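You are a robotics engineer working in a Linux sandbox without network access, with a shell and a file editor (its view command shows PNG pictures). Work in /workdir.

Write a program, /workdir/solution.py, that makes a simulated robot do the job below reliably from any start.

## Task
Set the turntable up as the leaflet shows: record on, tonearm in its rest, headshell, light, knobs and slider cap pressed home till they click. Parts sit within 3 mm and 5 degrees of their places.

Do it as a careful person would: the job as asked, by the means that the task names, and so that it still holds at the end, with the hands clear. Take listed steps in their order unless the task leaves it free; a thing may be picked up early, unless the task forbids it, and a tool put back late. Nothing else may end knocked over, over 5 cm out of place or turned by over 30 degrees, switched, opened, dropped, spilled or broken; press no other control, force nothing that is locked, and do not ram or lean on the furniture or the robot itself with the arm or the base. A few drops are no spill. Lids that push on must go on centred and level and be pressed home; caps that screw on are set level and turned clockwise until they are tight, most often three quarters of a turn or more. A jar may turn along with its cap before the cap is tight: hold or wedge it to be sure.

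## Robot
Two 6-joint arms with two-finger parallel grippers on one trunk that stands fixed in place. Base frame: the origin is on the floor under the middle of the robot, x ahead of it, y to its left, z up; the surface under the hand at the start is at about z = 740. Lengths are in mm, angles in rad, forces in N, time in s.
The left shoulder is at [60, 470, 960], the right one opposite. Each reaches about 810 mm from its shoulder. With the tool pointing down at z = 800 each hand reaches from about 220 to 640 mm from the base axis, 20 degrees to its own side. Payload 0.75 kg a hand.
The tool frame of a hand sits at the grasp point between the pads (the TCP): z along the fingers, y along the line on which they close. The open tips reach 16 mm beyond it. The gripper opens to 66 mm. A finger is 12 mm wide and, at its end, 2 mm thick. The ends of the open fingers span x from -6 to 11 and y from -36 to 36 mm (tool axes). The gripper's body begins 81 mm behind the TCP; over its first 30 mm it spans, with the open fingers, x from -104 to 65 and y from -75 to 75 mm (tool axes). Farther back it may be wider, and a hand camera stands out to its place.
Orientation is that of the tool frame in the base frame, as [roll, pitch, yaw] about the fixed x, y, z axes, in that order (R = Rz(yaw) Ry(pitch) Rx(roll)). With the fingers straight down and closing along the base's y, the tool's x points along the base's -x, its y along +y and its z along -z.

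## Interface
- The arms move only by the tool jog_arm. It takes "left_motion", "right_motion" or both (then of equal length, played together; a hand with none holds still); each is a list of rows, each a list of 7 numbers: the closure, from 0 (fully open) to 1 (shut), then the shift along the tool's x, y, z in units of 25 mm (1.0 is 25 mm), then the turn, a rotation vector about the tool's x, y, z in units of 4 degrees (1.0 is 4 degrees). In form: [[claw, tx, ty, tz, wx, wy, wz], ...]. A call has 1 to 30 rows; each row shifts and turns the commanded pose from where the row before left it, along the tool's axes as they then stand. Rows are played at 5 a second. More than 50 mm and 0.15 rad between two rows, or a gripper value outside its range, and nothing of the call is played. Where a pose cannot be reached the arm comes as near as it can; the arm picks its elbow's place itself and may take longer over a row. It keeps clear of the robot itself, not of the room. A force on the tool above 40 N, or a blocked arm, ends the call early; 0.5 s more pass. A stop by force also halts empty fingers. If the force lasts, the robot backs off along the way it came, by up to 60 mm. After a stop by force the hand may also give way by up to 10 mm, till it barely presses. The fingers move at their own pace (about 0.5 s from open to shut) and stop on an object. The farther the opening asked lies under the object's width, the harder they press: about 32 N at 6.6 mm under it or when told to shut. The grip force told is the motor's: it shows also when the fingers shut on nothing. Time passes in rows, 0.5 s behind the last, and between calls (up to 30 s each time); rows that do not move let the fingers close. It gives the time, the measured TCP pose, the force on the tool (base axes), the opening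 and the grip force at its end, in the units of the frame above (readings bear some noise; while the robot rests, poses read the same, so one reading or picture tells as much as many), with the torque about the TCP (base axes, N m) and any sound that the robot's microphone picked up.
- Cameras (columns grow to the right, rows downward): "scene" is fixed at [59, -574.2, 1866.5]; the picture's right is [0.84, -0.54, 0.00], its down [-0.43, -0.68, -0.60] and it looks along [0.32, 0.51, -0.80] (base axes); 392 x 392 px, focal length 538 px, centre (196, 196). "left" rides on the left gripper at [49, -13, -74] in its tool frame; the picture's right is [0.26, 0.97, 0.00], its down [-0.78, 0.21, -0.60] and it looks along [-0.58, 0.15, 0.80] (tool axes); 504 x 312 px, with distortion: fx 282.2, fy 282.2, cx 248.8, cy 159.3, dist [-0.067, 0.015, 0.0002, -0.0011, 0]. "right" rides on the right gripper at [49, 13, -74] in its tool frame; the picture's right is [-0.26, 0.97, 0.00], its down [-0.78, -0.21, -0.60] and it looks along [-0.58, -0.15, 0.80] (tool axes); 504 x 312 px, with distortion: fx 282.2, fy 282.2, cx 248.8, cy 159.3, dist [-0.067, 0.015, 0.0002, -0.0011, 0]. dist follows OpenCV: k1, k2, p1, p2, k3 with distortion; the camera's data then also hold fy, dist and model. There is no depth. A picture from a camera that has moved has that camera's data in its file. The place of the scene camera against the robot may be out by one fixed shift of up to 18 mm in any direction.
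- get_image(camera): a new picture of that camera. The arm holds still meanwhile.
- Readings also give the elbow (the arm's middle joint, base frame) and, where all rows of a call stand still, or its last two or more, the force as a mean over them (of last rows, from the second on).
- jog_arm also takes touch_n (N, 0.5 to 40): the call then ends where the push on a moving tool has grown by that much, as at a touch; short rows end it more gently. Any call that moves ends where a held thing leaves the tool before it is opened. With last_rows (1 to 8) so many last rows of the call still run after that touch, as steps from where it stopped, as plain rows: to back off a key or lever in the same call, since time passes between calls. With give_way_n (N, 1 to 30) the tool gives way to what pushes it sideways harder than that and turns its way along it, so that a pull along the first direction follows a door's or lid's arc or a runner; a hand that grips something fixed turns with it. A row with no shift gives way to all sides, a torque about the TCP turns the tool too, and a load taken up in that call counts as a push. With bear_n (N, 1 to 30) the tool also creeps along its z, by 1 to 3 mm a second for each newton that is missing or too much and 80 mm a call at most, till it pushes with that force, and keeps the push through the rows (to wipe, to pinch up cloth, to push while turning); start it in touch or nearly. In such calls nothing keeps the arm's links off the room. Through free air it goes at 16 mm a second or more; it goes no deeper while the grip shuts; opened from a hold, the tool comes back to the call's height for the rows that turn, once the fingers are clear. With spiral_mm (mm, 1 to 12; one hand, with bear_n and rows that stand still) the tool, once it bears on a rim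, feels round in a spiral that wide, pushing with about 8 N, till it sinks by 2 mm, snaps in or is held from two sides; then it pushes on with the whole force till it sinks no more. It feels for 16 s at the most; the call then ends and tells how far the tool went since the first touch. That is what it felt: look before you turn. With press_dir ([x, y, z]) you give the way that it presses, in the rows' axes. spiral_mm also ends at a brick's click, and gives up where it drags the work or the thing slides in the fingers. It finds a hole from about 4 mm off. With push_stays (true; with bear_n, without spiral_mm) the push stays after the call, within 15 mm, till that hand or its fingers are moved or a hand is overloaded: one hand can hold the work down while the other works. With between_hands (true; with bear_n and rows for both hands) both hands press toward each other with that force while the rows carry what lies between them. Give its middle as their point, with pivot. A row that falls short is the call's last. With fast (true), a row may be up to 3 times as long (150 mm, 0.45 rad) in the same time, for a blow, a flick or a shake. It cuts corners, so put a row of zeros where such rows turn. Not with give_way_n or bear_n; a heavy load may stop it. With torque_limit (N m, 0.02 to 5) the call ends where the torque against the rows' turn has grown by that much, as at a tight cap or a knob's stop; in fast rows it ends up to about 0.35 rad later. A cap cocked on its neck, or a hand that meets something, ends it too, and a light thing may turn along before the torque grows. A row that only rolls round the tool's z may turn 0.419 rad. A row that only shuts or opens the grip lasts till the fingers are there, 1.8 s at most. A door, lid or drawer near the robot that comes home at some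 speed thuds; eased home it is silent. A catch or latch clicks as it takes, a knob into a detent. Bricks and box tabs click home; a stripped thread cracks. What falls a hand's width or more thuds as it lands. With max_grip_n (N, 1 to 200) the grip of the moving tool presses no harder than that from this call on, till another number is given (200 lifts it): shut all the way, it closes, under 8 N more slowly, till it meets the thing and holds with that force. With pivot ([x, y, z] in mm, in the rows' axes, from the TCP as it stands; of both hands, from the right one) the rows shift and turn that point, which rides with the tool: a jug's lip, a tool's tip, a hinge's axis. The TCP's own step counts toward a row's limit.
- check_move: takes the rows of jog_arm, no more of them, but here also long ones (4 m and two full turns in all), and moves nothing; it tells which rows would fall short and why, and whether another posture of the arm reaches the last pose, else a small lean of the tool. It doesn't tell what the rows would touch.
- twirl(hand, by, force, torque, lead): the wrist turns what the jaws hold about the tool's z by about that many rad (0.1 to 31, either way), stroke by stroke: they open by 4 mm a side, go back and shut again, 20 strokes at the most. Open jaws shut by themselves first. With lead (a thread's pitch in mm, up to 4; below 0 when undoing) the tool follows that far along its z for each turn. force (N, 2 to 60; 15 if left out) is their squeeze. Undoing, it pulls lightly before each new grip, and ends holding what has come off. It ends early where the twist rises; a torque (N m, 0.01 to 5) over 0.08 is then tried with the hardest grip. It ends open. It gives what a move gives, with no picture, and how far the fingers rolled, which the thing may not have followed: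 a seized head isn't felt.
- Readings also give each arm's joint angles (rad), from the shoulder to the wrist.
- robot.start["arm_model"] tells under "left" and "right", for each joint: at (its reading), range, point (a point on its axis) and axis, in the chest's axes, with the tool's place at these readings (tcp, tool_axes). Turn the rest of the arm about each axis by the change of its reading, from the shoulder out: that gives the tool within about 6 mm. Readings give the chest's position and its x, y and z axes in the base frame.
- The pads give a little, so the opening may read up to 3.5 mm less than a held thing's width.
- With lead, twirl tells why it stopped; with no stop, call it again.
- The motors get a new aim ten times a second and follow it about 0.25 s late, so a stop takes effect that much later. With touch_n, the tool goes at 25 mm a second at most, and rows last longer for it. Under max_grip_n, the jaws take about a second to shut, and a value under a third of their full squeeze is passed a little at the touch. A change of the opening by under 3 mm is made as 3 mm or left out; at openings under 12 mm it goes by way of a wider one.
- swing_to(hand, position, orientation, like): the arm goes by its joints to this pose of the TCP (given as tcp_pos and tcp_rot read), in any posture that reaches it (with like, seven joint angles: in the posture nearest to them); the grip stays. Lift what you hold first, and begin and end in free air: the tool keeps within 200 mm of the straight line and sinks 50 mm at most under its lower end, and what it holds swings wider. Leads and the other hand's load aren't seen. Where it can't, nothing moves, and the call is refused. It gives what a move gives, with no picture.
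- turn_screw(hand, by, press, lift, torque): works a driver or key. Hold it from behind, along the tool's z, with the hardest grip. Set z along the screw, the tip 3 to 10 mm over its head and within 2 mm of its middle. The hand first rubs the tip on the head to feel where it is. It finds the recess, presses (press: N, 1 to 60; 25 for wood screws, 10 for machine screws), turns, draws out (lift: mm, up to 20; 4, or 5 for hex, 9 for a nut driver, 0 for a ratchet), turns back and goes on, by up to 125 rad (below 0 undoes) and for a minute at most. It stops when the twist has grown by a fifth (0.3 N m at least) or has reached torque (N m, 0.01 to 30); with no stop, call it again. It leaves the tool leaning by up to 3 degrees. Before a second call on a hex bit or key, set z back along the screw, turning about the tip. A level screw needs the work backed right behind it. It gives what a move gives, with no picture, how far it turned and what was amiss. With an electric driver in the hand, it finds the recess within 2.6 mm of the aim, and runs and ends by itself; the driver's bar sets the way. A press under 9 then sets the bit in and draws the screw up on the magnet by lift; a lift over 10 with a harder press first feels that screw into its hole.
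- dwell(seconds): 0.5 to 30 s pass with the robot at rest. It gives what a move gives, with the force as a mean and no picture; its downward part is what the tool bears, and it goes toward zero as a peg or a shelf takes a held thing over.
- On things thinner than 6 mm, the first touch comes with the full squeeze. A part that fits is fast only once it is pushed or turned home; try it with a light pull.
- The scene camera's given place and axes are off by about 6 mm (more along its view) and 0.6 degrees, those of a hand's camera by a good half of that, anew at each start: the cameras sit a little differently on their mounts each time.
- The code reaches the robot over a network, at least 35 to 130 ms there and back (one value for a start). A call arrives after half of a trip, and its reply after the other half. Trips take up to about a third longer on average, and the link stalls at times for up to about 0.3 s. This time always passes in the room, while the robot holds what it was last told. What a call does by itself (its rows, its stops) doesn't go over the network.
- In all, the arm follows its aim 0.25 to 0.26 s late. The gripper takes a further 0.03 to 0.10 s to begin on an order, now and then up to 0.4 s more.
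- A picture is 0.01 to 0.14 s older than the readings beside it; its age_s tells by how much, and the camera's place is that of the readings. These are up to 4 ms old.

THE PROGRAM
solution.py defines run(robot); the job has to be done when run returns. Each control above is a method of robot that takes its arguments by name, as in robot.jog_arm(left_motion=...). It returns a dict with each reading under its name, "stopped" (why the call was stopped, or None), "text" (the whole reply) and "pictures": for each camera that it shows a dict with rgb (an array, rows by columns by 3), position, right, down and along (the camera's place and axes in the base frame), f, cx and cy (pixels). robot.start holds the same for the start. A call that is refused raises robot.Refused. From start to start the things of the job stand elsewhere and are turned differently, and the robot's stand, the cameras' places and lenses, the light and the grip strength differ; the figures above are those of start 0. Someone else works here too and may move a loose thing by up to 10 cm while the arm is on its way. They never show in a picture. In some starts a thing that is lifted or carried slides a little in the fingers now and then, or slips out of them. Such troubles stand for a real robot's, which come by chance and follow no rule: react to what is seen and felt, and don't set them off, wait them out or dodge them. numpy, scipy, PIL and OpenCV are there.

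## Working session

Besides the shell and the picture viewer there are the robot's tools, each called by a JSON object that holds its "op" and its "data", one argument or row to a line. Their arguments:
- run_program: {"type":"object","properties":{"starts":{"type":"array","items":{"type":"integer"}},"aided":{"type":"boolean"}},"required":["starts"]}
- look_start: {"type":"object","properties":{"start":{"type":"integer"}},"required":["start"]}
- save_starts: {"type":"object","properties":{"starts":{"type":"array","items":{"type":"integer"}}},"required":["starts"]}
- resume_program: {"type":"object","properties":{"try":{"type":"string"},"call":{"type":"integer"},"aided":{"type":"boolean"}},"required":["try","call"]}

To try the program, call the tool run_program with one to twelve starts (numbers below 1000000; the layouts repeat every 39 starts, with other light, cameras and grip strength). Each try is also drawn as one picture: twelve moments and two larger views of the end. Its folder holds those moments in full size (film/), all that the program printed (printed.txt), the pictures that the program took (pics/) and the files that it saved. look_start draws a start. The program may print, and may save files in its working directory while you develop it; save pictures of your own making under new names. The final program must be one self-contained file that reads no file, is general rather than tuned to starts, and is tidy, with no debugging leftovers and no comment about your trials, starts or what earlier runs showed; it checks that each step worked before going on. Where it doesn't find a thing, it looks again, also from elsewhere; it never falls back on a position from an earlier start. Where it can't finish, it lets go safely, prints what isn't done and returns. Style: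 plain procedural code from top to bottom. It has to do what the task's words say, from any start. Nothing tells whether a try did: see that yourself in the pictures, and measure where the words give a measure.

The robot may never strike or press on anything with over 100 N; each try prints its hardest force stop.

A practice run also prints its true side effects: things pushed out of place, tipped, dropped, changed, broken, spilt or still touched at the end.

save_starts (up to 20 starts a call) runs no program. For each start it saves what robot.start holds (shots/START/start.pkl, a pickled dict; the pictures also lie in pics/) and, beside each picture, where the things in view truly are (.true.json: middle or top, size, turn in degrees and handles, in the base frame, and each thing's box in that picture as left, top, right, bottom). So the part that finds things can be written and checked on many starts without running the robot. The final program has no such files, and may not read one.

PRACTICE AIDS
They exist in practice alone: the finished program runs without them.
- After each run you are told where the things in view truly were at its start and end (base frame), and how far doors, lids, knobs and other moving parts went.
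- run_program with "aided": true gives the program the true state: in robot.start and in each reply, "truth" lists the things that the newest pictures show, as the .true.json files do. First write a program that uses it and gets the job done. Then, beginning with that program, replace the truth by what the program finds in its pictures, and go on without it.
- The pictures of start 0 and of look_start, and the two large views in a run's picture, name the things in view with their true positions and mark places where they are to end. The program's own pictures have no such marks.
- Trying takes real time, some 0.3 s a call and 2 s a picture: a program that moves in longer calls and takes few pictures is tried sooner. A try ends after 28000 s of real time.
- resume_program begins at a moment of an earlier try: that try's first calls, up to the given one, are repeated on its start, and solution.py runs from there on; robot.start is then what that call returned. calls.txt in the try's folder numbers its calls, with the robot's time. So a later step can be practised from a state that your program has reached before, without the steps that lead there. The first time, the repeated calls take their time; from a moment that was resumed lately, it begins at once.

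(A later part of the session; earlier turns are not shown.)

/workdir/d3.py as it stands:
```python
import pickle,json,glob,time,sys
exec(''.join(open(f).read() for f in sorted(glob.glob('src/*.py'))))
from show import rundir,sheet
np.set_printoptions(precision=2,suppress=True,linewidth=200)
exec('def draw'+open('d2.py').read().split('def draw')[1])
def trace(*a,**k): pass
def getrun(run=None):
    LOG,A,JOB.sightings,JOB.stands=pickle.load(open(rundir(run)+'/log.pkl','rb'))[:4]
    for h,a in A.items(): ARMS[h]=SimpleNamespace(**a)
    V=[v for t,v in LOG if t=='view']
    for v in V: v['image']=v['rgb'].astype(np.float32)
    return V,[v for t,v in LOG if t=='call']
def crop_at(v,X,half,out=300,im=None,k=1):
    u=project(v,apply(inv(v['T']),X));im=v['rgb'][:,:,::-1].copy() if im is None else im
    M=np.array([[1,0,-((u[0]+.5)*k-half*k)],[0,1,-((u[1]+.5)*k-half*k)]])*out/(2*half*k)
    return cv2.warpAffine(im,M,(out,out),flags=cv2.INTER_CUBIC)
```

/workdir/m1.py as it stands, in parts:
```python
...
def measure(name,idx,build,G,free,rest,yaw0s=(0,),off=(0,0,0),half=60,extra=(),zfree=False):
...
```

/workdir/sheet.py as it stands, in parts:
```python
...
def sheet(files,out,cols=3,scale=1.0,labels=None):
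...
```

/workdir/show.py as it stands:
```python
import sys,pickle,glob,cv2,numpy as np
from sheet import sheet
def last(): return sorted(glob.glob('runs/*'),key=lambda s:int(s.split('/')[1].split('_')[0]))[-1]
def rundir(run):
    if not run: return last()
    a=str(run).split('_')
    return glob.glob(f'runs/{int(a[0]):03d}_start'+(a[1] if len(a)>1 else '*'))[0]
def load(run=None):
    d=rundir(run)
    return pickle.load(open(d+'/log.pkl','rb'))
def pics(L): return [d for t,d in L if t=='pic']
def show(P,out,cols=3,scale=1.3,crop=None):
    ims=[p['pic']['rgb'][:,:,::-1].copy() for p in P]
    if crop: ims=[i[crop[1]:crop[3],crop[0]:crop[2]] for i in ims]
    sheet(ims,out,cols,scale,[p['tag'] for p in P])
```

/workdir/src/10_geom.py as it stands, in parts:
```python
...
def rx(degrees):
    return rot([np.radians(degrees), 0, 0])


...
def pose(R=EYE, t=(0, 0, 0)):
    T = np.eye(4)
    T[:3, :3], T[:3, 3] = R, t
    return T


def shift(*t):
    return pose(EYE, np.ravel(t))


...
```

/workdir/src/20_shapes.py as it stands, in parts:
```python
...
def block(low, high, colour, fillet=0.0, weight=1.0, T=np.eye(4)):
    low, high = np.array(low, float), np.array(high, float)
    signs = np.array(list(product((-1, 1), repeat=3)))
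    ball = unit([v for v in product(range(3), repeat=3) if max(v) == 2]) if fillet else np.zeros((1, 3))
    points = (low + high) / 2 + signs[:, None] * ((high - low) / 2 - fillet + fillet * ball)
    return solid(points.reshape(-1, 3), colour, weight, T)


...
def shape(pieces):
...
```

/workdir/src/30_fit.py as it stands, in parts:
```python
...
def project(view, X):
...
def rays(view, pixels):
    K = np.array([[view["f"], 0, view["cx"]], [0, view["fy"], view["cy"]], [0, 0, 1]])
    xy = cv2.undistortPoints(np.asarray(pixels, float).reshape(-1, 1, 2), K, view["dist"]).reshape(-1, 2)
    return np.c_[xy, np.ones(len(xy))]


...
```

View /workdir/v/a.png

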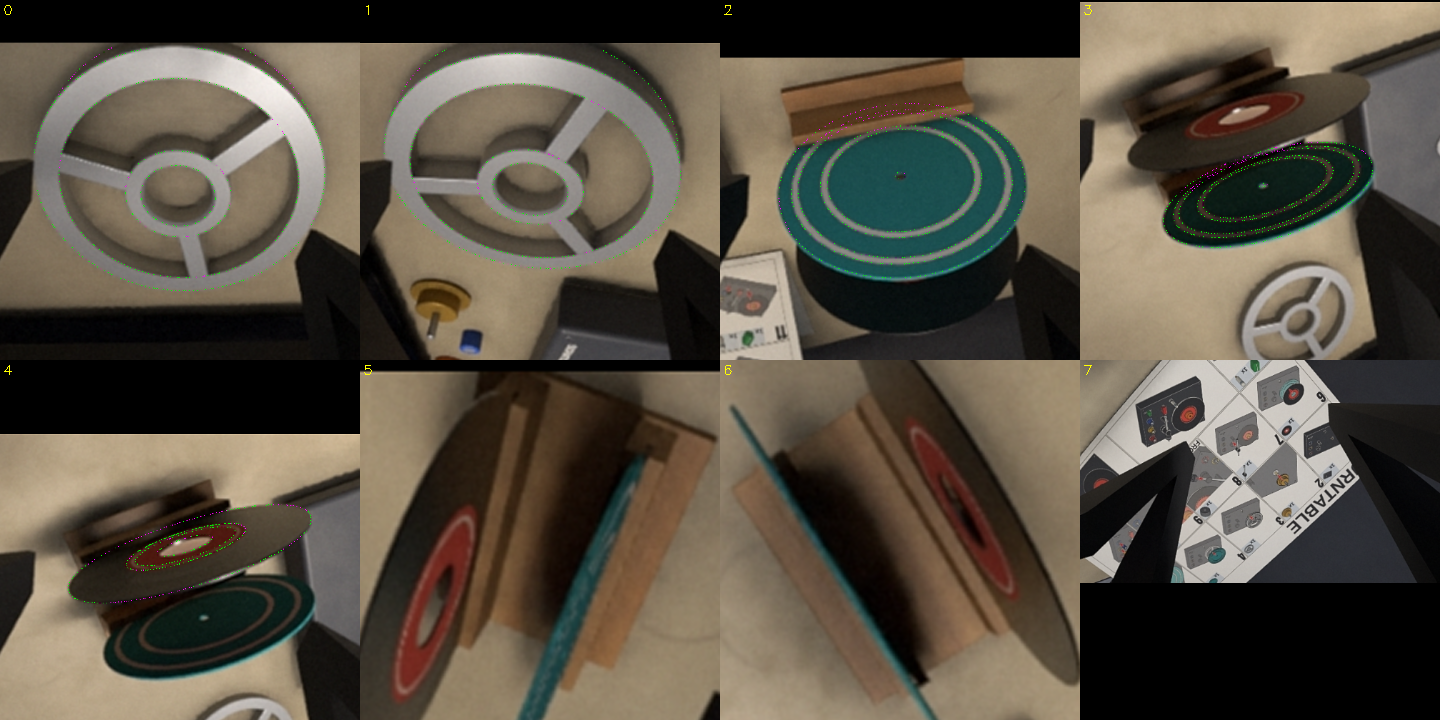

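View /workdir/v/b.png

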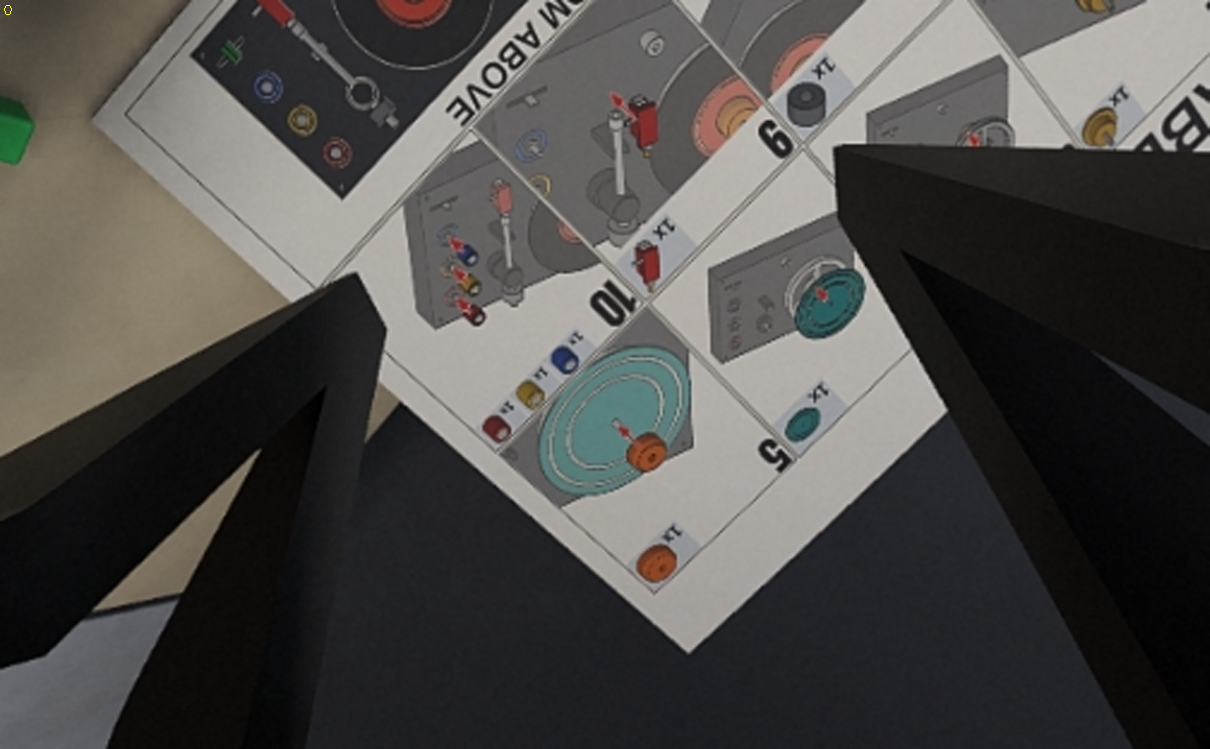

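```bash
cd /workdir; cat > m4.py <<'E'
from d3 import *
V,C=getrun('11')
sheet([cv2.resize(V[55]['rgb'][0:100,70:230,::-1],None,fx=4,fy=4,interpolation=cv2.INTER_CUBIC),cv2.resize(V[56]['rgb'][30:170,0:160,::-1],None,fx=4,fy=4,interpolation=cv2.INTER_CUBIC)],'v/a.png',2,1)
E
python m4.py; cat shots/0/*scene*.true.json | head -c 1500; ls shots/0
```

```text
pics
start.pklcat: 'shots/0/*scene*.true.json': No such file or directory
```

View /workdir/v/a.png

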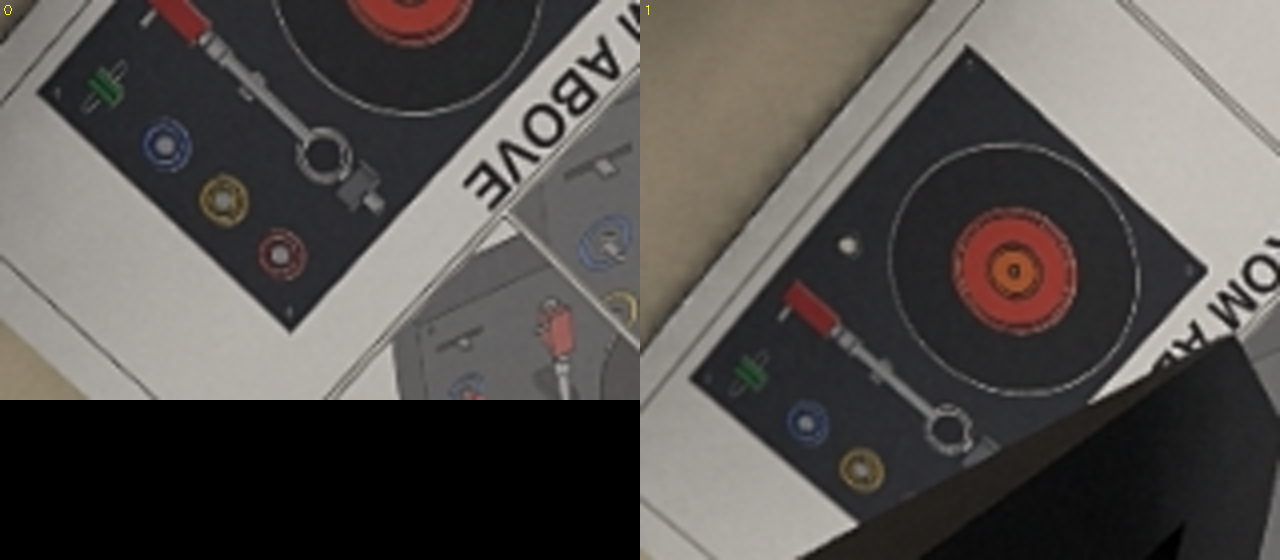

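```bash
cd /workdir; cat > m4.py <<'E'
from d3 import *
V,C=getrun('11');v=V[55]
px=(np.array([(280,254),(223,200),(165,145),(324,155),(291,333),(37,91),(105,87)])+.5)/4-.5+[70,0]
W=np.array([(126,72),(126,22),(126,-28),(58,50),(160,110),(160,-110),(126,-80)],float)
H,_=cv2.findHomography(W,rays(v,px)[:,:2])
def toim(X): p=np.concatenate([X,np.ones(X.shape[:-1]+(1,))],-1)@H.T;return project(v,p/p[...,2:])
print(toim(W)-px)
k=6;xs=np.arange(20,165,1/k);ys=np.arange(-115,115,1/k)
g=np.stack(np.meshgrid(ys,xs),-1)[...,::-1]
im=cv2.remap(v['rgb'][:,:,::-1],toim(g).astype(np.float32),None,cv2.INTER_CUBIC);im=np.clip(im*1.8,0,255).astype(np.uint8)[:480].copy()
for y in range(-110,111,10):
    cv2.line(im,(int((y+115)*k),0),(int((y+115)*k),30),(0,255,255));cv2.putText(im,str(y),(int((y+115)*k)-10,45),0,.4,(0,255,255))
    cv2.circle(im,(int((y+115)*k),int(38*k)),1,(0,255,255))
cv2.imwrite('v/a.png',im)
E
python m4.py; ls shots/0/pics; python -c "
import json,glob
print(json.load(open(glob.glob('shots/0/pics/*scene*.true.json')[0])))" | head -c 1200
```

```text
[[ 0.17  0.13]
 [ 0.02 -0.13]
 [ 0.06 -0.18]
 [-0.08  0.08]
 [-0.11 -0.01]
 [-0.04  0.18]
 [-0.01 -0.07]]
000_left.json
000_left.png
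000_left.true.json
000_right.json
000_right.png
000_right.true.json
000_scene.json
000_scene.png
000_scene.true.json
{'time_s': 0.0, 'things': [{'name': 'turntable base', 'centre': [445.0, 23.0, 780.0], 'size': [320.0, 220.0, 81.0], 'yaw': -89.0, 'tilt': 0, 'foot_top_z': [740.0, 821.0], 'box': [146, 170, 274, 311]}, {'name': 'spindle hub', 'centre': [261.0, 150.0, 761.0], 'size': [52.0, 52.0, 42.0], 'yaw': -90.0, 'tilt': 0, 'foot_top_z': [740.0, 782.0], 'box': [97, 226, 118, 246]}, {'name': 'platter', 'centre': [344.0, 335.0, 747.0], 'size': [150.0, 150.0, 15.0], 'yaw': 169.0, 'tilt': 0, 'foot_top_z': [740.0, 755.0], 'box': [75, 149, 114, 196]}, {'name': 'slipmat', 'centre': [526.0, 295.0, 832.0], 'size': [168.0, 168.0, 2.0], 'yaw': -89.0, 'tilt': 90, 'foot_top_z': [748.0, 916.0], 'box': [153, 103, 186, 149]}, {'name': 'vinyl record', 'centre': [584.0, 296.0, 835.0], 'size': [175.0, 175.0, 2.0], 'yaw': -89.0, 'tilt': 91, 'foot_top_z': [748.0, 923.0], 'box': [171, 93, 207, 154]}, {'name': 'tonearm', 'centre': [532.0, -180.0, 753.0], 'size': [28.0, 27.0, 150.0], 'yaw': -87.0, 'tilt': 90, 'foot_top_z': [740.0, 767.0], 'box': [250, 266, 303, 303]}, {'name': 'counterweight', 'centre': [431.0, -250.0, 770.0], 'size': [28.0, 28.0, 16.0], 'yaw': -91.0, 'tilt': 90, 'foot_top_z': [755.0, 785.0], 'box': [25
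```

View /workdir/v/a.png

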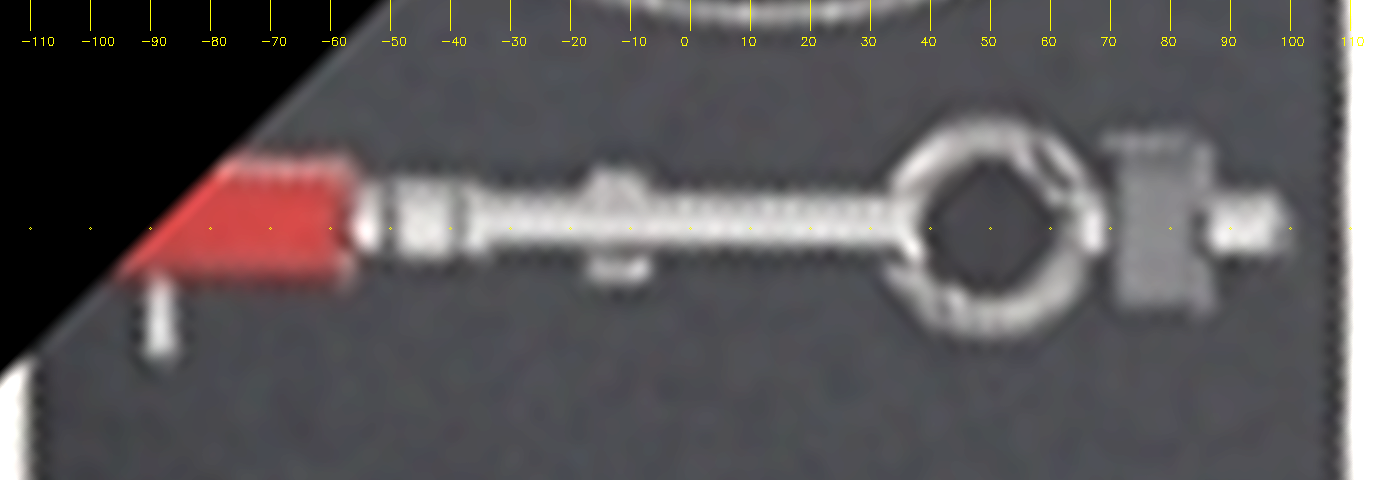

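```bash
cd /workdir; cat > m5.py <<'E'
from m3 import *
def leaflet(G):
    T=shift(0,G['y'],0)@pose(rx(-G['t']))
    return shape([block((-G['w'],0,0),(G['w'],3,G['l']),'light',T=T)])
I=lambda G:np.eye(4);ims=[]
G=dict(a=70.,b=55.,h0=8.,c=29.,g=3.,t=8.,a2=70.,h=40.)
ims+=measure('record rack',(50,51,52,54),rack,G,G,I,half=80)
G=dict(a=30.,b=55.,h0=16.,r=3.5,hx=0.,hy=25.,g=9.,t=4.,y0=-42.,y1=-18.,h=20.)
ims+=measure('parts block',(34,36,38,39,41),blk,G,G,I,(0,180),half=110)[:4]
G=dict(y=-96.,t=27.,w=210.,l=297.)
ims+=measure('leaflet',(32,53,54,55,56,57),leaflet,G,G,I,half=250)[:4]
sheet(ims,'v/a.png',4,1)
E
python m5.py
```

```text
record rack y0 0 [np.float64(0.37), np.float64(0.4), np.float64(0.32), np.float64(0.36)]
{'a': 71.32, 'b': 56.61, 'h0': 3.13, 'c': 27.03, 'g': 7.13, 't': -0.94, 'a2': 69.25, 'h': 46.67, 'X': 0.07, 'Y': -0.95, 'A': 0.14, 'Z': 0.75}
sig {'a': 0.14, 'b': 0.12, 'h0': 0.52, 't': 0.12, 'a2': 0.15, 'h': 0.51, 'X': 0.26, 'Y': 0.27, 'Z': 0.36}
dev [[-1.0, -1.2, -0.4, -0.5, -1.3, 1.9], [-1.0, 1.9, 2.4, -11.6, 3.8, -2.9], [1.5, -1.2, -1.3, -3.3, 1.0, -2.3], [0.4, 0.4, 0.5, -1.1, -0.4, 3.3]]
origin [527.75 293.7  740.75] yaw -94.60857325865912 truth [533. 294. 760.] -94.0
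parts block y0 0 [np.float64(0.76), np.float64(0.54), np.float64(0.6), np.float64(0.53), np.float64(0.62)]
{'a': 30.17, 'b': 55.24, 'h0': 15.8, 'r': 3.55, 'hx': -0.25, 'hy': 30.12, 'g': 10.0, 't': 5.73, 'y0': -39.31, 'y1': -15.39, 'h': 19.49, 'X': 0.07, 'Y': 0.07, 'A': 0.06, 'Z': 1.23}
sig {'b': 0.11, 'h0': 0.13, 'y0': 0.12, 'h': 0.14, 'X': 0.23, 'Y': 0.23, 'Z': 0.29}
dev [[0.2, -0.7, 0.3, -1.7, -1.3, -0.9], [0.5, -0.3, 0.1, -2.1, -2.9, -0.5], [-0.4, 1.3, 1.0, 1.3, -0.1, 0.4], [-0.3, -0.1, 0.4, -1.5, 0.5, -0.1], [-0.0, -0.1, 0.2, 3.6, -0.2, 1.1]]
origin [ 386.2  -251.71  741.23] yaw -94.53381365888443 truth [ 393. -252.  750.] -94.0
leaflet y0 0 [np.float64(1.0), np.float64(1.0), np.float64(1.0), np.float64(1.0), np.float64(0.9), np.float64(1.0)]
{'y': -97.37, 't': 29.04, 'w': 209.88, 'l': 301.62, 'X': 0.93, 'Y': -1.37, 'A': -0.32, 'Z': 3.23}
sig {'y': 2.13, 't': 0.12, 'w': 0.26, 'l': 0.33, 'X': 0.25, 'Y': 2.13, 'Z': 0.3}
dev [[-1.0, 0.9, 1.7, -6.3, -1.1, -2.0], [1.4, -1.4, 2.0, -7.0, 2.3, -0.6], [0.4, 0.0, 0.2, -2.0, -2.1, 3.0], [0.3, -0.3, 0.3, -1.1, -3.1, 1.6], [0.1, 0.3, 0.4, -0.6, 0.1, -0.8], [-1.1, 0.4, 0.6, -1.0, -0.8, -1.2]]
origin [708.85 -56.07 743.23] yaw -96.90132187905122 truth [712. -54. 873.] -97.0
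```

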